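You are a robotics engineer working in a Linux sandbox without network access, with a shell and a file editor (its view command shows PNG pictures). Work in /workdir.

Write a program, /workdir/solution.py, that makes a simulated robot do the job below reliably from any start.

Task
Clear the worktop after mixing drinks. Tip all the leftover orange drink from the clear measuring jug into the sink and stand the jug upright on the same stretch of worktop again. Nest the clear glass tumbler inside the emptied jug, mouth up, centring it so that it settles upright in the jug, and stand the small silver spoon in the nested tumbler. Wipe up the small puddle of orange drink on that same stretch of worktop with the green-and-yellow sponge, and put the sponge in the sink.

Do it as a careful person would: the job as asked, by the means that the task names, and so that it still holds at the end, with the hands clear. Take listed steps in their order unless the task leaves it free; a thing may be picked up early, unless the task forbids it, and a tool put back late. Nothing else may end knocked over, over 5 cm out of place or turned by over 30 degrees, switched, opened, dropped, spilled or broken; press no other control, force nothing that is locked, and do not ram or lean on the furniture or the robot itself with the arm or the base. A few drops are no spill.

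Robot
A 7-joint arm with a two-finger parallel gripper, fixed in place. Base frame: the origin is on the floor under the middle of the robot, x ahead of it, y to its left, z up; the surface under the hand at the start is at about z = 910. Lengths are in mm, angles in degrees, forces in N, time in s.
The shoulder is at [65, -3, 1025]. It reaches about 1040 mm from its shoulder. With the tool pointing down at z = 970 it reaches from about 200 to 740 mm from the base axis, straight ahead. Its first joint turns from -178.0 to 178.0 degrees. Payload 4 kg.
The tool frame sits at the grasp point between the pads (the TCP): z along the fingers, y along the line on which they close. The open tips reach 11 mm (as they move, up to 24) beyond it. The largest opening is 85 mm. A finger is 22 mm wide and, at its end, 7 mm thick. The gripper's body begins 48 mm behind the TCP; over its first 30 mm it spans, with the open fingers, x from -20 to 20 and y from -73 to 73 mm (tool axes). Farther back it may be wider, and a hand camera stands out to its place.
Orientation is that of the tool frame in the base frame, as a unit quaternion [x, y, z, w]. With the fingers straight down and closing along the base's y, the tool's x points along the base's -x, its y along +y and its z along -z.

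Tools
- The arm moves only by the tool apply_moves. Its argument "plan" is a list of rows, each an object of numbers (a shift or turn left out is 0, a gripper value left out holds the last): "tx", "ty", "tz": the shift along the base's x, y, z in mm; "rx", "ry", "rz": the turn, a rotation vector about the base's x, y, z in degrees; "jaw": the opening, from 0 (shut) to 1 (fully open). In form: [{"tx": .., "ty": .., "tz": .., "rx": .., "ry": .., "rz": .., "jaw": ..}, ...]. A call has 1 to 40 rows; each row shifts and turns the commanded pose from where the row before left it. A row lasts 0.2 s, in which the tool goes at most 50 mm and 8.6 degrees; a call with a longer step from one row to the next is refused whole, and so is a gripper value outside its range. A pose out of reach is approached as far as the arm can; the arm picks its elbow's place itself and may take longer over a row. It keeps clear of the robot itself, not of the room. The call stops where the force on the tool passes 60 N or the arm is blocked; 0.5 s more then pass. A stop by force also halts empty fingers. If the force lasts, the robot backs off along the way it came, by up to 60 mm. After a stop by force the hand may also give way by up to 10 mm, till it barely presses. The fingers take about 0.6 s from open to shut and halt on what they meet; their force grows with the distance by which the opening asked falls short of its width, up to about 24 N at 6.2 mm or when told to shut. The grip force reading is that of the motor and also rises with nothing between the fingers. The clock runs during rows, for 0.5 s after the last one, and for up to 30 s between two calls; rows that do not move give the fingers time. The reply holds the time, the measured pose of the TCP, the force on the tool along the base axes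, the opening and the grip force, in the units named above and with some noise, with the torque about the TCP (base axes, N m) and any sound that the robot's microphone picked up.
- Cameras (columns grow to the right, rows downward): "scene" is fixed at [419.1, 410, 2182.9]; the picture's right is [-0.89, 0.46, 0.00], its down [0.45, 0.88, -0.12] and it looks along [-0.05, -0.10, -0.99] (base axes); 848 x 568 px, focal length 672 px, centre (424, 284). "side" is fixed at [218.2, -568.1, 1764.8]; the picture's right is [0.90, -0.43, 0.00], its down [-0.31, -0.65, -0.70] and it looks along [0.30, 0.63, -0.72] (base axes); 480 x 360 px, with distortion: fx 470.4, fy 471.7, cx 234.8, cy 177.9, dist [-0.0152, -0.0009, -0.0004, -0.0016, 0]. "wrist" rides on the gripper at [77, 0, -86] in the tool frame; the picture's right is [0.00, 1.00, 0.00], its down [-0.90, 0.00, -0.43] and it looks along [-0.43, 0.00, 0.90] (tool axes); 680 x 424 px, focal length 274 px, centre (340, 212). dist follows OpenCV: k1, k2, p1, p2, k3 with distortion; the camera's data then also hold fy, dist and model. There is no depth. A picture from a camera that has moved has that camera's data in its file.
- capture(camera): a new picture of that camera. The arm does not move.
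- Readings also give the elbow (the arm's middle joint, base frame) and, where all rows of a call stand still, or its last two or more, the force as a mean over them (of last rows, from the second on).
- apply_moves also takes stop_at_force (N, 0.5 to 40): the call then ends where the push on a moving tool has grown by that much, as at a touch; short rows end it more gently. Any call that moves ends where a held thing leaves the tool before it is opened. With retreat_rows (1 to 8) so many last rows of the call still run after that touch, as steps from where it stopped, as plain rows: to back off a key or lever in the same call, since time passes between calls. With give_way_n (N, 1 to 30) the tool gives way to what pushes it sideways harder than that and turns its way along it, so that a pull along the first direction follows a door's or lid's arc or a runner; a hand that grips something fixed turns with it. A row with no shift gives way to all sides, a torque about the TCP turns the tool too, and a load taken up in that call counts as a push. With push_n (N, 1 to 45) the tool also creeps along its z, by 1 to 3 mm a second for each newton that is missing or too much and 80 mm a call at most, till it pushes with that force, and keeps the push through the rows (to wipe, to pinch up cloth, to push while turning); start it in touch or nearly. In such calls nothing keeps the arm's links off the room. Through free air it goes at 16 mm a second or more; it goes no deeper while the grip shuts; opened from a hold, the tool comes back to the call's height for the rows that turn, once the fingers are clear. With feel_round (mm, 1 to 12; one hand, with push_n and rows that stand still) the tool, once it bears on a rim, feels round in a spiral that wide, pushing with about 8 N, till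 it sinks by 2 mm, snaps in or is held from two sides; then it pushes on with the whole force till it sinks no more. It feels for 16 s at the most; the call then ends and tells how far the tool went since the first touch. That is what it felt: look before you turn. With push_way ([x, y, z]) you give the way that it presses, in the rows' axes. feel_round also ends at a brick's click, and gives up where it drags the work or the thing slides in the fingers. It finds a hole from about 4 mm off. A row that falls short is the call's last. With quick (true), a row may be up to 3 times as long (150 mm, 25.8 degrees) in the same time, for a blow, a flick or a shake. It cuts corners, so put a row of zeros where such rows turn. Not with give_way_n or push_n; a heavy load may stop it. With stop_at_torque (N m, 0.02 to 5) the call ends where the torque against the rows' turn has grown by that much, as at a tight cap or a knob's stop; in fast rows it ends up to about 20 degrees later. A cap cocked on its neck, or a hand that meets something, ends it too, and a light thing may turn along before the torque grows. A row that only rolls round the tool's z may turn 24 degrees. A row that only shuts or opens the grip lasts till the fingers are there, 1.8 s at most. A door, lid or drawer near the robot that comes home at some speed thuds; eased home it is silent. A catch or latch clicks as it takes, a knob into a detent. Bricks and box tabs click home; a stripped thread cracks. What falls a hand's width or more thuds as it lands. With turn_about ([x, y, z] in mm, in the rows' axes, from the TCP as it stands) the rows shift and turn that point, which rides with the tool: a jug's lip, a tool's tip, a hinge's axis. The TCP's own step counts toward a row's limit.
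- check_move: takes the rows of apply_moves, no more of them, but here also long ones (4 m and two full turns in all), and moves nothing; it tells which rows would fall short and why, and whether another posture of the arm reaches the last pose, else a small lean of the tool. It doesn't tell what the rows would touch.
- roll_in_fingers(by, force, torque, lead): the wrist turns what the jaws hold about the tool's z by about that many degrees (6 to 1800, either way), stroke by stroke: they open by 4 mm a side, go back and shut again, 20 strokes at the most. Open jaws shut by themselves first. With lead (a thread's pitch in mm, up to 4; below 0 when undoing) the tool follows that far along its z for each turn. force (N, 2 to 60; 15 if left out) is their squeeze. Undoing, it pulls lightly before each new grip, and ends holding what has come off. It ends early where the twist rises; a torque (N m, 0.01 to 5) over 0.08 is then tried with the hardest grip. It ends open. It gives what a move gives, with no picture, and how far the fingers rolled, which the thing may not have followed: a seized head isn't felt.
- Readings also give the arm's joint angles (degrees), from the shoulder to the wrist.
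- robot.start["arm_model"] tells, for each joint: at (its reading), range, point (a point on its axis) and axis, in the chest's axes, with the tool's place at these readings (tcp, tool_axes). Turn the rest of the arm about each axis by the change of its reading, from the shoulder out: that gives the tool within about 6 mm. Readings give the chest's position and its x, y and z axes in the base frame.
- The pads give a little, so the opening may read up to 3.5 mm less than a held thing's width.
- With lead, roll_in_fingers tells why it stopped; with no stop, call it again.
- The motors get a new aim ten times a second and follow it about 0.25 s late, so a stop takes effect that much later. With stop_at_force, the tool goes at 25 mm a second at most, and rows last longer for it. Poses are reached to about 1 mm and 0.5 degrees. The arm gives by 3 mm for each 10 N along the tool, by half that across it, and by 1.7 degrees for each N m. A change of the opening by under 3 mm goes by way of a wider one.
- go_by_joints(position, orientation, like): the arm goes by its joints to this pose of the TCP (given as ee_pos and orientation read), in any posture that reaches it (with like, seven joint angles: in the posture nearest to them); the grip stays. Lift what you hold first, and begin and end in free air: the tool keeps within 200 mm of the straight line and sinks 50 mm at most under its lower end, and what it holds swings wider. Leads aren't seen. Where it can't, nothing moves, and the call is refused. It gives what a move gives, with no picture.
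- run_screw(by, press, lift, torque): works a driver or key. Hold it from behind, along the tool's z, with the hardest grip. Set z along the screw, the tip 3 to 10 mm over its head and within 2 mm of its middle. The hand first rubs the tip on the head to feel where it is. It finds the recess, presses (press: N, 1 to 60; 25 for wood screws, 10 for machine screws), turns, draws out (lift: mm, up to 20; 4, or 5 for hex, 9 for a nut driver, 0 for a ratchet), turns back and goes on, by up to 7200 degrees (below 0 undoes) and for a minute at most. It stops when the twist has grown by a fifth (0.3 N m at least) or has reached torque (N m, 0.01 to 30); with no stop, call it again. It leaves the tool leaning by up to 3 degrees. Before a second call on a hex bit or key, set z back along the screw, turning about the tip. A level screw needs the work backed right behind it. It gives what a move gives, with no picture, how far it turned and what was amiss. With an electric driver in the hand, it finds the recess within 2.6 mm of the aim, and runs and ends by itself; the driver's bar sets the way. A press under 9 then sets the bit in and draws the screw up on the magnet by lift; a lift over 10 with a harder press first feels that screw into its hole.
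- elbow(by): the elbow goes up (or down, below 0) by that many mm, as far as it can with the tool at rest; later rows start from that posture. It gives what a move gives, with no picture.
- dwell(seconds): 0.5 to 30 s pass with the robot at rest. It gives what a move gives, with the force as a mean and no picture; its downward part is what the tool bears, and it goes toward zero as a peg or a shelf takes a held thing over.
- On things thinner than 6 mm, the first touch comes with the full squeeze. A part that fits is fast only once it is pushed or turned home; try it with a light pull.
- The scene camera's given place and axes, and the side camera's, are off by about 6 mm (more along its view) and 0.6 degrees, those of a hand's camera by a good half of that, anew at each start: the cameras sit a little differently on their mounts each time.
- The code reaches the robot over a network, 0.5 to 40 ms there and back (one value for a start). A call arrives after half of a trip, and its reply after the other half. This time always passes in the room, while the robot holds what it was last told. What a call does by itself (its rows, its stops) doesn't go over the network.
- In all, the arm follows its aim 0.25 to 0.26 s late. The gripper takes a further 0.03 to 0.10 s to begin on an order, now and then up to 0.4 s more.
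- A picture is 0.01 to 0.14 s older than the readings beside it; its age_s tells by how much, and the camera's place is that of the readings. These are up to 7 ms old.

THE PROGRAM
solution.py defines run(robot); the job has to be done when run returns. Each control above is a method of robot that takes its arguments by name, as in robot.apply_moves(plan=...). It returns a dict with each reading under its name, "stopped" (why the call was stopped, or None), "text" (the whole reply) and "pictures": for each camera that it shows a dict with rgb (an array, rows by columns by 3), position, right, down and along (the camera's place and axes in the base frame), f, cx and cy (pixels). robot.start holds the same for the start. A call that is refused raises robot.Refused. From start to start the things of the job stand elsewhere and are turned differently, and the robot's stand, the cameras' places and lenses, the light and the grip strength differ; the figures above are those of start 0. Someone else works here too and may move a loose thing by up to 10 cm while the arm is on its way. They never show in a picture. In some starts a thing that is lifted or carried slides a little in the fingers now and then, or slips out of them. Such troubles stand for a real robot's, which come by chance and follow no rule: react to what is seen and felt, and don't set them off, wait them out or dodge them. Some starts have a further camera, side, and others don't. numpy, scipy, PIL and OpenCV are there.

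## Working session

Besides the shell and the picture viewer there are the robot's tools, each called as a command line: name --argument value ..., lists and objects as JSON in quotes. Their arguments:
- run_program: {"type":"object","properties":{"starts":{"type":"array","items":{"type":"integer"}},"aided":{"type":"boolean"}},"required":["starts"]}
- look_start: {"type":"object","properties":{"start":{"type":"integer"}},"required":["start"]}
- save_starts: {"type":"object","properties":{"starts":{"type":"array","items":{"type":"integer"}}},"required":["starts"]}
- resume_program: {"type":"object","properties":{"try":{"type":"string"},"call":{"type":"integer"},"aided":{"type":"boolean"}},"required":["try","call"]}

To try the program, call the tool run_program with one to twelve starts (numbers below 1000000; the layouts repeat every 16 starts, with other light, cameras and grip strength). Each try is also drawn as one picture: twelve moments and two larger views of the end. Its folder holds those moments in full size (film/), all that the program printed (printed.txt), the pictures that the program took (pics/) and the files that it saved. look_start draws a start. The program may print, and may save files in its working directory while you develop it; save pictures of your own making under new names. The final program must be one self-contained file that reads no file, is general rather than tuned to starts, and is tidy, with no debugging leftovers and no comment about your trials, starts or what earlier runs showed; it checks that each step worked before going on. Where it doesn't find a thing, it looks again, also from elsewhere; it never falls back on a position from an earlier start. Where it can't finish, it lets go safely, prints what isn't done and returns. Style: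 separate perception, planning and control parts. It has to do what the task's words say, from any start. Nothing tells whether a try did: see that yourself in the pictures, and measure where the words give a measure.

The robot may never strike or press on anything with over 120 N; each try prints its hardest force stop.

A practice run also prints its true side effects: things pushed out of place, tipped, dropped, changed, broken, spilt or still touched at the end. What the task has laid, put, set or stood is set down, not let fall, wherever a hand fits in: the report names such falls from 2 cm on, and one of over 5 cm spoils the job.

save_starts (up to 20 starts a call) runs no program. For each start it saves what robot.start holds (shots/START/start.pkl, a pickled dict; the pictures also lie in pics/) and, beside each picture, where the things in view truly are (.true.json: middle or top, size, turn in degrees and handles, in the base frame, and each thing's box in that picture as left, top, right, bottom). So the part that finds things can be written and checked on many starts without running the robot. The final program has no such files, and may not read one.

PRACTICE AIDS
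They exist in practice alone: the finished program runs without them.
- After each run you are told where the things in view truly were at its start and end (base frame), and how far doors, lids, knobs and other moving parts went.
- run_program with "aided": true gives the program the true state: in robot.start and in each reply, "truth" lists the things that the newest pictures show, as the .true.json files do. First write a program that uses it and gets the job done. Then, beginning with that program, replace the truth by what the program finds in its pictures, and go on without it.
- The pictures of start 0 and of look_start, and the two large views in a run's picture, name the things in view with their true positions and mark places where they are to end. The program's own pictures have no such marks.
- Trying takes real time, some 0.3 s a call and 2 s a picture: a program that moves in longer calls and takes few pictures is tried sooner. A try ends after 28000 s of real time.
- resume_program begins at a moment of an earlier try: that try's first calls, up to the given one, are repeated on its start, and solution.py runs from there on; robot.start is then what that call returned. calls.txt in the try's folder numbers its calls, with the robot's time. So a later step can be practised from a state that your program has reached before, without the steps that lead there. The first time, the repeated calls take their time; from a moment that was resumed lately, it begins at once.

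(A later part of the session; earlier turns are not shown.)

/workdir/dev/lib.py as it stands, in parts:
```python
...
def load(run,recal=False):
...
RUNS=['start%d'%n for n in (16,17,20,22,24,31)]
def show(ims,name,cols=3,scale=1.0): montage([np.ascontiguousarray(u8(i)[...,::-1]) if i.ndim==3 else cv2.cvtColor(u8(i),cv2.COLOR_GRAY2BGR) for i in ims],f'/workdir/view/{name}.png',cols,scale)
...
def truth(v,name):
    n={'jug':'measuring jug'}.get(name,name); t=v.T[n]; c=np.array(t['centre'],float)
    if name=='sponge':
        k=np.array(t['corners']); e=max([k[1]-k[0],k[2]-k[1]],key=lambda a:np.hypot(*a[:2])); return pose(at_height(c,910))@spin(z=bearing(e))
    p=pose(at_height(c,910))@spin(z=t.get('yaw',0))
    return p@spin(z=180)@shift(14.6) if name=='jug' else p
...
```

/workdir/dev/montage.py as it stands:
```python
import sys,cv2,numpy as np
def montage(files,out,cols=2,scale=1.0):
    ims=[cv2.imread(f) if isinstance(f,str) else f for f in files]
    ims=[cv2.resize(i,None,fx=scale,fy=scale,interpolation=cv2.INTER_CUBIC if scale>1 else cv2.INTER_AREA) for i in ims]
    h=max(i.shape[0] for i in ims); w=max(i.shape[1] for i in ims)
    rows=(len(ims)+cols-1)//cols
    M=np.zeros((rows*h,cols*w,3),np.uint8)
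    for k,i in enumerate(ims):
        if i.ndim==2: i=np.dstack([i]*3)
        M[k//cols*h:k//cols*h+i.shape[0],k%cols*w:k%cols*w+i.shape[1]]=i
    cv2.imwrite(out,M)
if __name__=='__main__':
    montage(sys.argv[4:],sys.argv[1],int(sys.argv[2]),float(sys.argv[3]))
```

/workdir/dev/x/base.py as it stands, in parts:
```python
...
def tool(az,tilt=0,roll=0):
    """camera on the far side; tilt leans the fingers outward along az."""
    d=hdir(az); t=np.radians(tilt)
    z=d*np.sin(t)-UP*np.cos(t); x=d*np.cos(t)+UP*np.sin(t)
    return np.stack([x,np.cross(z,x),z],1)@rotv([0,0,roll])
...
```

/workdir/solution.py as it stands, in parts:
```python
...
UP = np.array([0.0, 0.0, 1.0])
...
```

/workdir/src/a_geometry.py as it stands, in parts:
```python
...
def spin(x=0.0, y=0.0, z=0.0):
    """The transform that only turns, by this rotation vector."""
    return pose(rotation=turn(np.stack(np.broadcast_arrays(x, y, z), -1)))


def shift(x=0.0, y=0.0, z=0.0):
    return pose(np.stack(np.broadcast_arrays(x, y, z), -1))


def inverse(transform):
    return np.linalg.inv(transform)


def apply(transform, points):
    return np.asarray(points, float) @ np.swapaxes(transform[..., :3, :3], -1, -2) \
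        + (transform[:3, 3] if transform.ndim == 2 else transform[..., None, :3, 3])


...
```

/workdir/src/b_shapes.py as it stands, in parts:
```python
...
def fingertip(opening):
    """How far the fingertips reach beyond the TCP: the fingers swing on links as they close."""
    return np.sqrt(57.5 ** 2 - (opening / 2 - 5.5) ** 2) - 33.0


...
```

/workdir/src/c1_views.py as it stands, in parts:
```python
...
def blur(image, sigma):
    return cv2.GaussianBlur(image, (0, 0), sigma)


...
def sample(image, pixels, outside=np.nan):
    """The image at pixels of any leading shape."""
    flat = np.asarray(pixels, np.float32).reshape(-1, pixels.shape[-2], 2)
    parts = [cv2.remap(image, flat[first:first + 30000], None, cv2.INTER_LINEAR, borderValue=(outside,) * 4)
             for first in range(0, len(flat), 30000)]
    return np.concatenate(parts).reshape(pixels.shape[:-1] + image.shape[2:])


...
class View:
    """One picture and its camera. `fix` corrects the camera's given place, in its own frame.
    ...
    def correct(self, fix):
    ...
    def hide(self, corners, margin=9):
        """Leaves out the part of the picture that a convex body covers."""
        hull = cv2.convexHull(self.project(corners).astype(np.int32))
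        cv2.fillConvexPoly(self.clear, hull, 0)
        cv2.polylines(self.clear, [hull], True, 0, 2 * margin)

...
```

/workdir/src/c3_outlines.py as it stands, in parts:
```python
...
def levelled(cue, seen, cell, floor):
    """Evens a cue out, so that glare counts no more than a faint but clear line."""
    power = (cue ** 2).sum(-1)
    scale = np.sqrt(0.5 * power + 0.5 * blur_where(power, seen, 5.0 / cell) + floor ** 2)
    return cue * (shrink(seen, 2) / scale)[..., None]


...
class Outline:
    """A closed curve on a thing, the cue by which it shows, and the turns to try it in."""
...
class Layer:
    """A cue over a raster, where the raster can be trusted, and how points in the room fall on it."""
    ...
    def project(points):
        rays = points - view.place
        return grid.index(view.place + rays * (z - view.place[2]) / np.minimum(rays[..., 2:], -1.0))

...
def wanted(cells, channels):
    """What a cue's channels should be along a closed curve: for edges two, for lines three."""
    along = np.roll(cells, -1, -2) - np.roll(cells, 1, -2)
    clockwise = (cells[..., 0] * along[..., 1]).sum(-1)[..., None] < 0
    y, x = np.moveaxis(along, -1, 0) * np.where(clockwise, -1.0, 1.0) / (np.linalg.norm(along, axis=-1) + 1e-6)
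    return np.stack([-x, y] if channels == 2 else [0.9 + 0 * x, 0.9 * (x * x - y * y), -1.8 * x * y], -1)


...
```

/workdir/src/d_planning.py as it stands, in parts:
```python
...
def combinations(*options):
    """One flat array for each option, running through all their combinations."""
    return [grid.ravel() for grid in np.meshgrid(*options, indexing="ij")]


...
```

View /workdir/view/a.png

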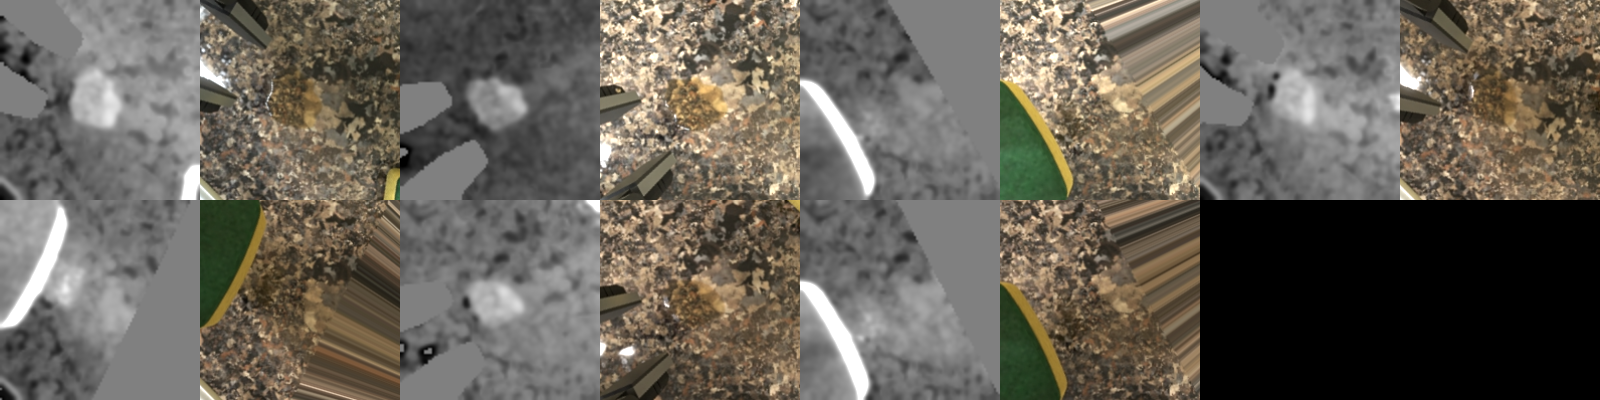

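```bash
cd /workdir && cat > dev/p13.py <<'E'
from lib import *
ims=[]
for r in RUNS:
    R=load(r)
    for v in R.tag('check spoon'):
        c=v.project(truth(v,'jug')[:3,3]+100*UP).astype(int); ims.append(v.rgb[max(c[1]-130,0):c[1]+130,c[0]-130:c[0]+130]*1.3); print(r,{k:w for k,w in v.T['spoon'].items() if k in('centre','size','tilt','yaw')},v.T['tumbler']['centre'])
show(ims,'a',4,1.7)
E
python3 dev/p13.py; grep -n "TROUBLE" -B6 runs/008_start16/printed.txt | cut -c1-220
```

```text
start16 {'centre': [658.0, -24.0, 1007.0], 'size': [189.0, 39.0, 18.0], 'yaw': 120.0, 'tilt': 60} [649.0, -6.0, 960.0]
start20 {'centre': [597.0, -158.0, 1007.0], 'size': [189.0, 39.0, 18.0], 'yaw': -164.0, 'tilt': 61} [577.0, -163.0, 960.0]
start24 {'centre': [587.0, 11.0, 1006.0], 'size': [189.0, 39.0, 18.0], 'yaw': 104.0, 'tilt': 60} [583.0, 32.0, 960.0]
start31 {'centre': [621.0, -171.0, 1006.0], 'size': [189.0, 39.0, 18.0], 'yaw': 118.0, 'tilt': 60} [610.0, -153.0, 960.0]
171-114 apply 174.9 [522.1, 322.3, 961.4] F [-0.5, 0.8, 0.1] [-0.01, 0.0, -0.01] w 85.0 0.0 q [34, 38, -2, 67, 1, 74, 62] 
172-115 capture {'camera': 'wrist'}
173-   TAG near sponge
174-116 apply 176.7 [521.5, 322.1, 942.0] F [0.5, -0.3, -0.2] [-0.04, 0.03, 0.01] w 85.0 0.0 q [33, 39, -2, 70, 2, 71, 62] 
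175-117 apply 177.9 [521.9, 322.4, 944.5] F [-0.9, 0.1, 4.7] [-0.01, -0.03, -0.01] w 43.6 8.0 q [33, 39, -2, 70, 1, 71, 62] 
176-118 dwell 179.0 [521.6, 322.3, 944.6] F [0.5, 0.6, 3.3] [-0.03, 0.0, -0.01] w 45.4 7.3 q [33, 39, -2, 70, 1, 71, 62] 
177:TROUBLE Trouble('width')
```

View /workdir/view/a.png

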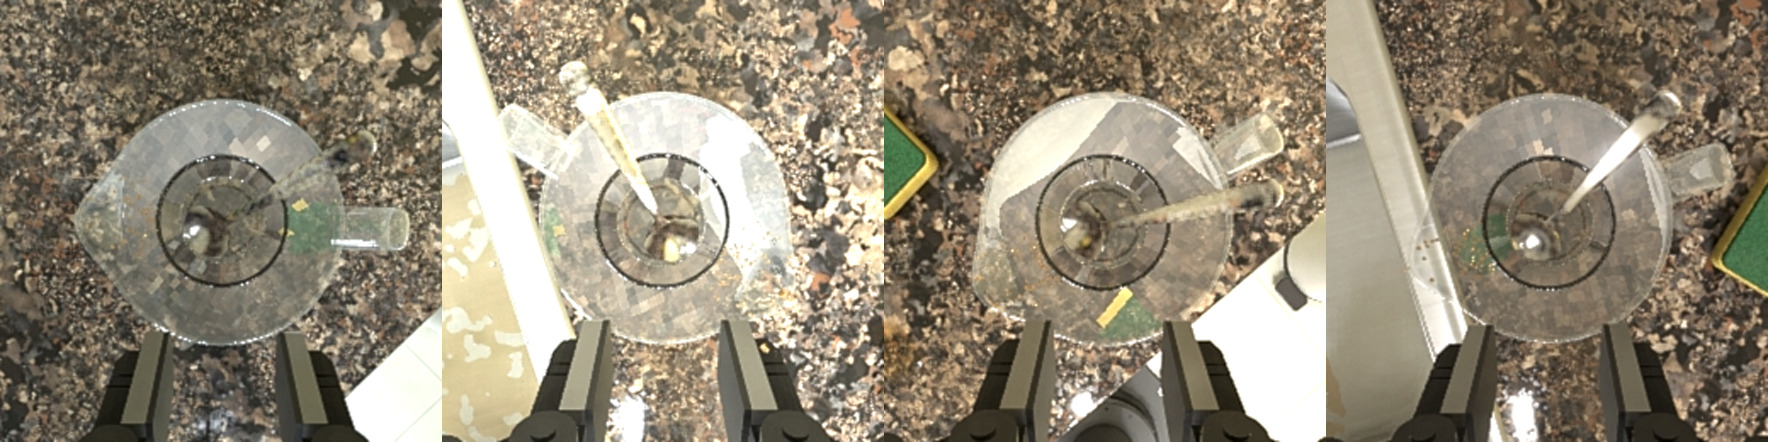

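```bash
cd /workdir && cat > dev/p14.py <<'E'
from lib import *
def contours(flat,seen,cell):
    sm=np.log(blur(flat,1.1/cell)+12); out=0
    x,y=(cv2.Sobel(sm,cv2.CV_32F,*o,ksize=3) for o in((1,0),(0,1)))
    xx,xy,yy=(x*x).mean(-1),(x*y).mean(-1),(y*y).mean(-1)
    return levelled(np.dstack([0*xx,xx-yy,2*xy])/np.sqrt(xx+yy+1e-6)[...,None],seen,cell,0.05)
O=OUTLINES['spoon'].points
def fit(v,G,cell):
    lay=Layer(contours(v.rgb,v.clear>-1,cell),v.clear.astype(np.float32)*0+1,v.project)
    v2=copy(v); v2.hide=lambda c,margin=1,v2=v2:View.hide(v2,c,1); v2.correct(v.fix); m=(v2.clear>0).astype(np.float32); lay.cue*=m[...,None]; lay.seen=m
    out=Outline(O,None,None); piv=shift(z=fingertip(11)-4)
    def score(poses):
        cells=lay.project(apply(poses,O)).astype(np.float32); w=np.where((O[:,0]>33)|(O[:,0]<-88),1.0,0.25)
        return ((sample(lay.cue,cells,0.)*wanted(cells,3)).sum(-1)*w).sum(-1)/np.sqrt(0.5*((sample(lay.seen,cells,0.)*w*w).sum(-1)+10))
    x,ang,y,yaw=combinations(np.arange(-12,13,1.5),np.arange(-30,31,1.5),[-1,0,1.],[-1.5,-0.5,0.5,1.5])
    P=v.tool@piv@shift(0,y)@spin(y=ang)@spin(z=yaw)@inverse(piv)@inverse(G)@shift(x=x); s=score(P); k=np.argmax(s); z=(abs(x)<2)&(abs(ang)<2)
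    return 'x%.0f a%.0f s%.1f s0 %.1f'%(x[k],ang[k],s[k],s[z].max())
for r in ('start16','start20','start24','start31'):
    R=load(r)
    for v in R.V:
        if v.tag=='near spoon': P=truth(v,'spoon')
        if v.tag=='gripped spoon': G=inverse(P)@v.tool
        if v.tag in('gripped spoon','lifted spoon','spoon over','spoon low'):
            piv=shift(z=fingertip(11)-4)
            print(r,v.tag,'side',G[0,0].round(),'|',fit(v,G,0.8),'| off by 12:',fit(v,G@piv@spin(y=12)@inverse(piv),0.8))
E
python3 dev/p14.py
```

```text
start16 gripped spoon side 1.0 | x-2 a0 s9.3 s0 9.3 | off by 12: x-2 a12 s9.1 s0 6.3
start16 lifted spoon side 1.0 | x-2 a0 s7.2 s0 7.2 | off by 12: x-2 a12 s7.2 s0 4.9
start16 spoon over side 1.0 | x-2 a0 s7.9 s0 7.9 | off by 12: x-2 a12 s8.1 s0 5.9
start16 spoon low side 1.0 | x9 a-10 s6.0 s0 5.7 | off by 12: x9 a2 s5.9 s0 4.4
start20 gripped spoon side 1.0 | x0 a0 s8.6 s0 8.6 | off by 12: x0 a12 s8.7 s0 5.7
start20 lifted spoon side 1.0 | x0 a0 s7.8 s0 7.8 | off by 12: x0 a12 s7.8 s0 5.4
start20 gripped spoon side -1.0 | x0 a0 s6.8 s0 6.8 | off by 12: x0 a12 s6.8 s0 5.2
start20 lifted spoon side -1.0 | x2 a0 s6.5 s0 6.5 | off by 12: x2 a12 s6.5 s0 5.4
start20 spoon over side -1.0 | x0 a2 s5.1 s0 5.1 | off by 12: x2 a-22 s5.2 s0 4.2
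start20 spoon low side -1.0 | x-4 a10 s5.0 s0 4.7 | off by 12: x0 a-28 s5.3 s0 4.1
start24 gripped spoon side -1.0 | x0 a3 s6.9 s0 6.8 | off by 12: x0 a15 s6.9 s0 4.9
start24 lifted spoon side -1.0 | x-2 a3 s4.9 s0 4.3 | off by 12: x-2 a15 s4.9 s0 3.1
start24 spoon over side -1.0 | x2 a-2 s6.2 s0 6.2 | off by 12: x2 a10 s6.2 s0 3.0
start24 spoon low side -1.0 | x-2 a3 s5.8 s0 5.1 | off by 12: x-2 a15 s5.8 s0 2.9
start31 gripped spoon side 1.0 | x-2 a-2 s9.6 s0 9.6 | off by 12: x-2 a10 s9.6 s0 6.6
start31 lifted spoon side 1.0 | x-2 a-2 s7.1 s0 7.1 | off by 12: x-2 a10 s7.2 s0 4.7
start31 spoon over side 1.0 | x-2 a-3 s5.5 s0 4.9 | off by 12: x-2 a9 s5.3 s0 4.3
start31 spoon low side 1.0 | x-3 a-2 s5.2 s0 5.1 | off by 12: x-3 a10 s5.4 s0 3.6
```

```bash
cd /workdir && ls -la . src dev dev/x runs | head -150 && wc -l src/*.py dev/x/*.py && cat dev/build.sh
```

```text
.:
total 100
drwxr-xr-x 10 agent agent  4096 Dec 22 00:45 .
drwxr-xr-x 22 root  root   4096 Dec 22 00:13 ..
drwxr-xr-x  2 agent agent  4096 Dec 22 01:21 __pycache__
drwxr-xr-x  3 agent agent  4096 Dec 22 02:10 dev
drwxr-xr-x  2 agent agent  4096 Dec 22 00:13 pics
drwxr-xr-x 14 agent agent  4096 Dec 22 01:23 runs
drwxr-xr-x 18 agent agent  4096 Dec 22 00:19 shots
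-rw-r--r--  1 agent agent 59048 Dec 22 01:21 solution.py
drwxr-xr-x  2 agent agent  4096 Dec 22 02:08 src
drwxr-xr-x  3 agent agent  4096 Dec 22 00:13 start0
drwxr-xr-x  2 agent agent  4096 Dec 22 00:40 view

dev:
total 136
drwxr-xr-x  3 agent agent 4096 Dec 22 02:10 .
drwxr-xr-x 10 agent agent 4096 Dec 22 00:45 ..
-rwxr-xr-x  1 agent agent  124 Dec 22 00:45 build.sh
-rw-r--r--  1 agent agent  952 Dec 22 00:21 common.py
-rw-r--r--  1 agent agent  239 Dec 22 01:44 k1.py
-rw-r--r--  1 agent agent  189 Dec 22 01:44 k2.py
-rw-r--r--  1 agent agent  489 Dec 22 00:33 kin_test.py
-rw-r--r--  1 agent agent 4032 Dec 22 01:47 lib.py
-rw-r--r--  1 agent agent  666 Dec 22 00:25 montage.py
-rw-r--r--  1 agent agent  521 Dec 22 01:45 p1.py
-rw-r--r--  1 agent agent  578 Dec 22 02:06 p10.py
-rw-r--r--  1 agent agent  435 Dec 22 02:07 p11.py
-rw-r--r--  1 agent agent 1204 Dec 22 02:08 p12.py
-rw-r--r--  1 agent agent  348 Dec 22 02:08 p13.py
-rw-r--r--  1 agent agent 1673 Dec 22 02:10 p14.py
-rw-r--r--  1 agent agent  416 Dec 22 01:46 p2.py
-rw-r--r--  1 agent agent  827 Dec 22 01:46 p3.py
-rw-r--r--  1 agent agent  281 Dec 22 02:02 p4.py
-rw-r--r--  1 agent agent  662 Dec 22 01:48 p5.py
-rw-r--r--  1 agent agent  531 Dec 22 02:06 p6.py
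-rw-r--r--  1 agent agent  801 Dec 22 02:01 p7.py
-rw-r--r--  1 agent agent 1091 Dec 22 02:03 p8.py
-rw-r--r--  1 agent agent  511 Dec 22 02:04 p9.py
-rw-r--r--  1 agent agent  688 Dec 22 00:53 pics.py
-rw-r--r--  1 agent agent 1134 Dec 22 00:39 t1.py
-rw-r--r--  1 agent agent 1362 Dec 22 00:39 t2.py
-rw-r--r--  1 agent agent  562 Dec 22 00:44 t3.py
-rw-r--r--  1 agent agent  870 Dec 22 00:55 t4.py
-rw-r--r--  1 agent agent  752 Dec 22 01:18 t5.py
-rw-r--r--  1 agent agent  576 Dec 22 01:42 t6.py
-rw-r--r--  1 agent agent  780 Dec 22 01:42 tags.py
-rw-r--r--  1 agent agent 1917 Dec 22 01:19 tplan.py
-rw-r--r--  1 agent agent  850 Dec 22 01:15 tstress.py
drwxr-xr-x  2 agent agent 4096 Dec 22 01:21 x

dev/x:
total 48
drwxr-xr-x 2 agent agent 4096 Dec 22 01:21 .
drwxr-xr-x 3 agent agent 4096 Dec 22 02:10 ..
-rw-r--r-- 1 agent agent 2815 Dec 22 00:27 base.py
-rw-r--r-- 1 agent agent 1395 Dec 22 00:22 e1.py
-rw-r--r-- 1 agent agent 1394 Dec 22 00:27 e2.py
-rw-r--r-- 1 agent agent 2261 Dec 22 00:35 e3.py
-rw-r--r-- 1 agent agent 4702 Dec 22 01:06 e4.py
-rw-r--r-- 1 agent agent 3027 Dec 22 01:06 e5.py
-rw-r--r-- 1 agent agent 6732 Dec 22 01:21 job0.py
-rw-r--r-- 1 agent agent 1670 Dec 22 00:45 spy.py

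runs:
total 56
drwxr-xr-x 14 agent agent 4096 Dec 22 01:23 .
drwxr-xr-x 10 agent agent 4096 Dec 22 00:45 ..
drwxr-xr-x  4 agent agent 4096 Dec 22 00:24 002_start0
drwxr-xr-x  4 agent agent 4096 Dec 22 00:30 003_start0
drwxr-xr-x  4 agent agent 4096 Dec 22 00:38 004_start9
drwxr-xr-x  4 agent agent 4096 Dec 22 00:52 005_start12
drwxr-xr-x  4 agent agent 4096 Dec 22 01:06 006_start12
drwxr-xr-x  4 agent agent 4096 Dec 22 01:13 007_start12
drwxr-xr-x  4 agent agent 4096 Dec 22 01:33 008_start16
drwxr-xr-x  4 agent agent 4096 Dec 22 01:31 008_start17
drwxr-xr-x  4 agent agent 4096 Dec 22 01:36 008_start20
drwxr-xr-x  4 agent agent 4096 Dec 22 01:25 008_start22
drwxr-xr-x  4 agent agent 4096 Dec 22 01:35 008_start24
drwxr-xr-x  4 agent agent 4096 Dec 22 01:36 008_start31

src:
total 96
drwxr-xr-x  2 agent agent  4096 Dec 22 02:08 .
drwxr-xr-x 10 agent agent  4096 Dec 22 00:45 ..
-rw-r--r--  1 agent agent  3169 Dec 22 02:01 a_geometry.py
-rw-r--r--  1 agent agent  2590 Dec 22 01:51 b_shapes.py
-rw-r--r--  1 agent agent 10445 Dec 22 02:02 c1_views.py
-rw-r--r--  1 agent agent  8779 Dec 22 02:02 c2_worktop.py
-rw-r--r--  1 agent agent  9392 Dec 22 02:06 c3_outlines.py
-rw-r--r--  1 agent agent  1603 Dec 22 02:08 c4_checks.py
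-rw-r--r--  1 agent agent 11308 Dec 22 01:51 d_planning.py
-rw-r--r--  1 agent agent 20798 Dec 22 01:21 d_steps.py
-rw-r--r--  1 agent agent  3882 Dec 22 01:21 e_control.py
   94 src/a_geometry.py
   57 src/b_shapes.py
  227 src/c1_views.py
  168 src/c2_worktop.py
  188 src/c3_outlines.py
   28 src/c4_checks.py
  212 src/d_planning.py
  325 src/d_steps.py
   98 src/e_control.py
   57 dev/x/base.py
   28 dev/x/e1.py
   23 dev/x/e2.py
   32 dev/x/e3.py
   61 dev/x/e4.py
   42 dev/x/e5.py
   95 dev/x/job0.py
   27 dev/x/spy.py
 1762 total
#!/bin/bash
cd /workdir; cat src/[a-e]*.py dev/x/spy.py "$@" > solution.py; python3 -m py_compile solution.py && echo built
```

```bash
cd /workdir && cat src/a_geometry.py src/b_shapes.py
```

```text
"""Clear the worktop: empty the jug, nest the tumbler, stand the spoon in it, wipe the puddle.

Parts: shapes and geometry, perception, planning, control, and the job itself.
Lengths are in mm, angles in degrees, forces in N.
"""
import itertools
from contextlib import suppress
from copy import copy
from dataclasses import dataclass, field, replace

import cv2
import numpy as np
from scipy import ndimage, optimize
from scipy.spatial.transform import Rotation

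# =============================================================================================
# Shapes and geometry
# =============================================================================================

UP = np.array([0.0, 0.0, 1.0])


def unit(v):
    return v / np.linalg.norm(v, axis=-1, keepdims=True)


def wrap(angle):
    return (np.asarray(angle) + 180.0) % 360.0 - 180.0


def heading(angle):
    """The level unit vector at this angle from the x axis."""
    a = np.radians(angle)
    return np.stack([np.cos(a), np.sin(a), np.zeros_like(a)], -1)


def bearing(v):
    return np.degrees(np.arctan2(v[..., 1], v[..., 0]))


def at_height(point, z):
    return np.array([point[0], point[1], z], float)


def turn(vector):
    """Rotation matrices for rotation vectors, of any leading shape."""
    vector = np.asarray(vector, float)
    flat = Rotation.from_rotvec(vector.reshape(-1, 3), degrees=True).as_matrix()
    return flat.reshape(vector.shape[:-1] + (3, 3))


def turn_vector(matrix):
    matrix = np.asarray(matrix, float)
    flat = Rotation.from_matrix(matrix.reshape(-1, 3, 3)).as_rotvec(degrees=True)
    return flat.reshape(matrix.shape[:-2] + (3,))


def pose(position=(0, 0, 0), rotation=np.eye(3)):
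    """4 x 4 transforms; leading shapes broadcast."""
    position, rotation = np.asarray(position, float), np.asarray(rotation, float)
    out = np.zeros(np.broadcast_shapes(position.shape[:-1], rotation.shape[:-2]) + (4, 4))
    out[..., :3, :3], out[..., :3, 3], out[..., 3, 3] = rotation, position, 1.0
    return out


def spin(x=0.0, y=0.0, z=0.0):
    """The transform that only turns, by this rotation vector."""
    return pose(rotation=turn(np.stack(np.broadcast_arrays(x, y, z), -1)))


def shift(x=0.0, y=0.0, z=0.0):
    return pose(np.stack(np.broadcast_arrays(x, y, z), -1))


def inverse(transform):
    return np.linalg.inv(transform)


def apply(transform, points):
    return np.asarray(points, float) @ np.swapaxes(transform[..., :3, :3], -1, -2) \
        + (transform[:3, 3] if transform.ndim == 2 else transform[..., None, :3, 3])


def hand_down(yaw, tilt=0.0):
    """The tool pointing down with its camera toward `yaw`, the fingers leaning that way by `tilt`."""
    return spin(z=yaw) @ spin(y=-np.asarray(tilt, float)) @ spin(x=180.0)


def between(a, b, steps):
    """Poses on the straight way from a (left out) to b, along a new axis before the last two."""
    t = np.arange(1, steps + 1)[:, None] / steps
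    a, b = a[..., None, :, :], b[..., None, :, :]
    swing = turn_vector(b[..., :3, :3] @ np.swapaxes(a[..., :3, :3], -1, -2))
    return pose(a[..., :3, 3] + t * (b[..., :3, 3] - a[..., :3, 3]), turn(t * swing) @ a[..., :3, :3])


# The kitchen frame has its origin over the middle of the sink's bowl, at worktop height. Its x
# runs along the worktop, away from the sink, and its y toward the back wall.
WORKTOP_Z = 910.0
FRONT_EDGE, BACK_WALL, FAR_END, SIDE_WALL = -311.0, 304.0, 1000.0, 1068.0
SINK_PLATE = (-268.0, 268.0, -223.0, 286.0)
SINK_HALF, SINK_DEPTH = np.array([218.0, 173.0]), 170.0
TAP = [(0, 235, 35, 0, 470), (65, 235, 50, 0, 190)] + [(0, y, 28, 215, 470) for y in (45, 90, 135, 180)]

JUG_HEIGHT, JUG_RIM, JUG_FOOT, JUG_FLOOR = 145.0, 59.5, 50.0, 4.0
JUG_SPOUT, JUG_HANDLE = 72.5, 100.5              # from the axis; the spout is the jug's +x
JUG_FLARE = np.degrees(np.arctan2(JUG_RIM - JUG_FOOT, JUG_HEIGHT))
TUMBLER_HEIGHT, TUMBLER_RIM, TUMBLER_FOOT, TUMBLER_FLOOR = 92.0, 39.5, 34.0, 12.0
SPOON_LENGTH = 189.0                             # the bowl is the spoon's +x
SPONGE_SIZE = np.array([90.0, 61.0, 31.0])

CAMERA_ON_TOOL = np.array([77.0, 0.0, -86.0])
CAMERA_PITCH = 25.4
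FULLY_OPEN = 85.0


def fingertip(opening):
    """How far the fingertips reach beyond the TCP: the fingers swing on links as they close."""
    return np.sqrt(57.5 ** 2 - (opening / 2 - 5.5) ** 2) - 33.0


# Each loose thing as upright posts along its x: x, radius, height.
POSTS = {"jug": [(0, 61, 145), (55, 18, 145), (-82, 20, 130)],
         "tumbler": [(0, 40, 92)],
         "spoon": [(-80, 15, 8), (-50, 15, 12), (-20, 15, 15), (10, 15, 18), (45, 20, 18), (74, 21, 16)],
         "sponge": [(-20, 37, 32), (20, 37, 32)]}

# Each of them as balls, for when it is carried: x, y, z, radius.
BALLS = {"jug": [(0, 0, 50, 55), (0, 0, 95, 58), (55, 0, 130, 16), (-85, 0, 115, 17), (-90, 0, 70, 14)]
                + [(*(38 * heading(a)[:2]), 11, 12) for a in range(0, 360, 45)]
                + [(*(48 * heading(a)[:2]), 134, 12) for a in range(45, 360, 45)],
         "tumbler": [(0, 0, 55, 40)] + [(*(24 * heading(a)[:2]), 10, 11) for a in range(0, 360, 60)],
         "spoon": [(-88, 0, 3, 7), (-30, 0, 10, 7), (10, 0, 14, 7), (50, 0, 10, 18), (77, 0, 10, 18)],
         "sponge": [(x, y, 15, 16) for x in (-30, 0, 30) for y in (-15, 15)]}


@dataclass
class Things:
    """Where the things are. Each pose has its origin under the thing's middle and its z up."""
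    kitchen: np.ndarray
    jug: np.ndarray = None
    tumbler: np.ndarray = None
    spoon: np.ndarray = None
    sponge: np.ndarray = None
    puddle: np.ndarray = None
    puddle_radius: float = 0.0
    bystanders: list = field(default_factory=list)       # x, y, radius, height

    @property
    def level(self):
        return self.kitchen[2, 3]
```

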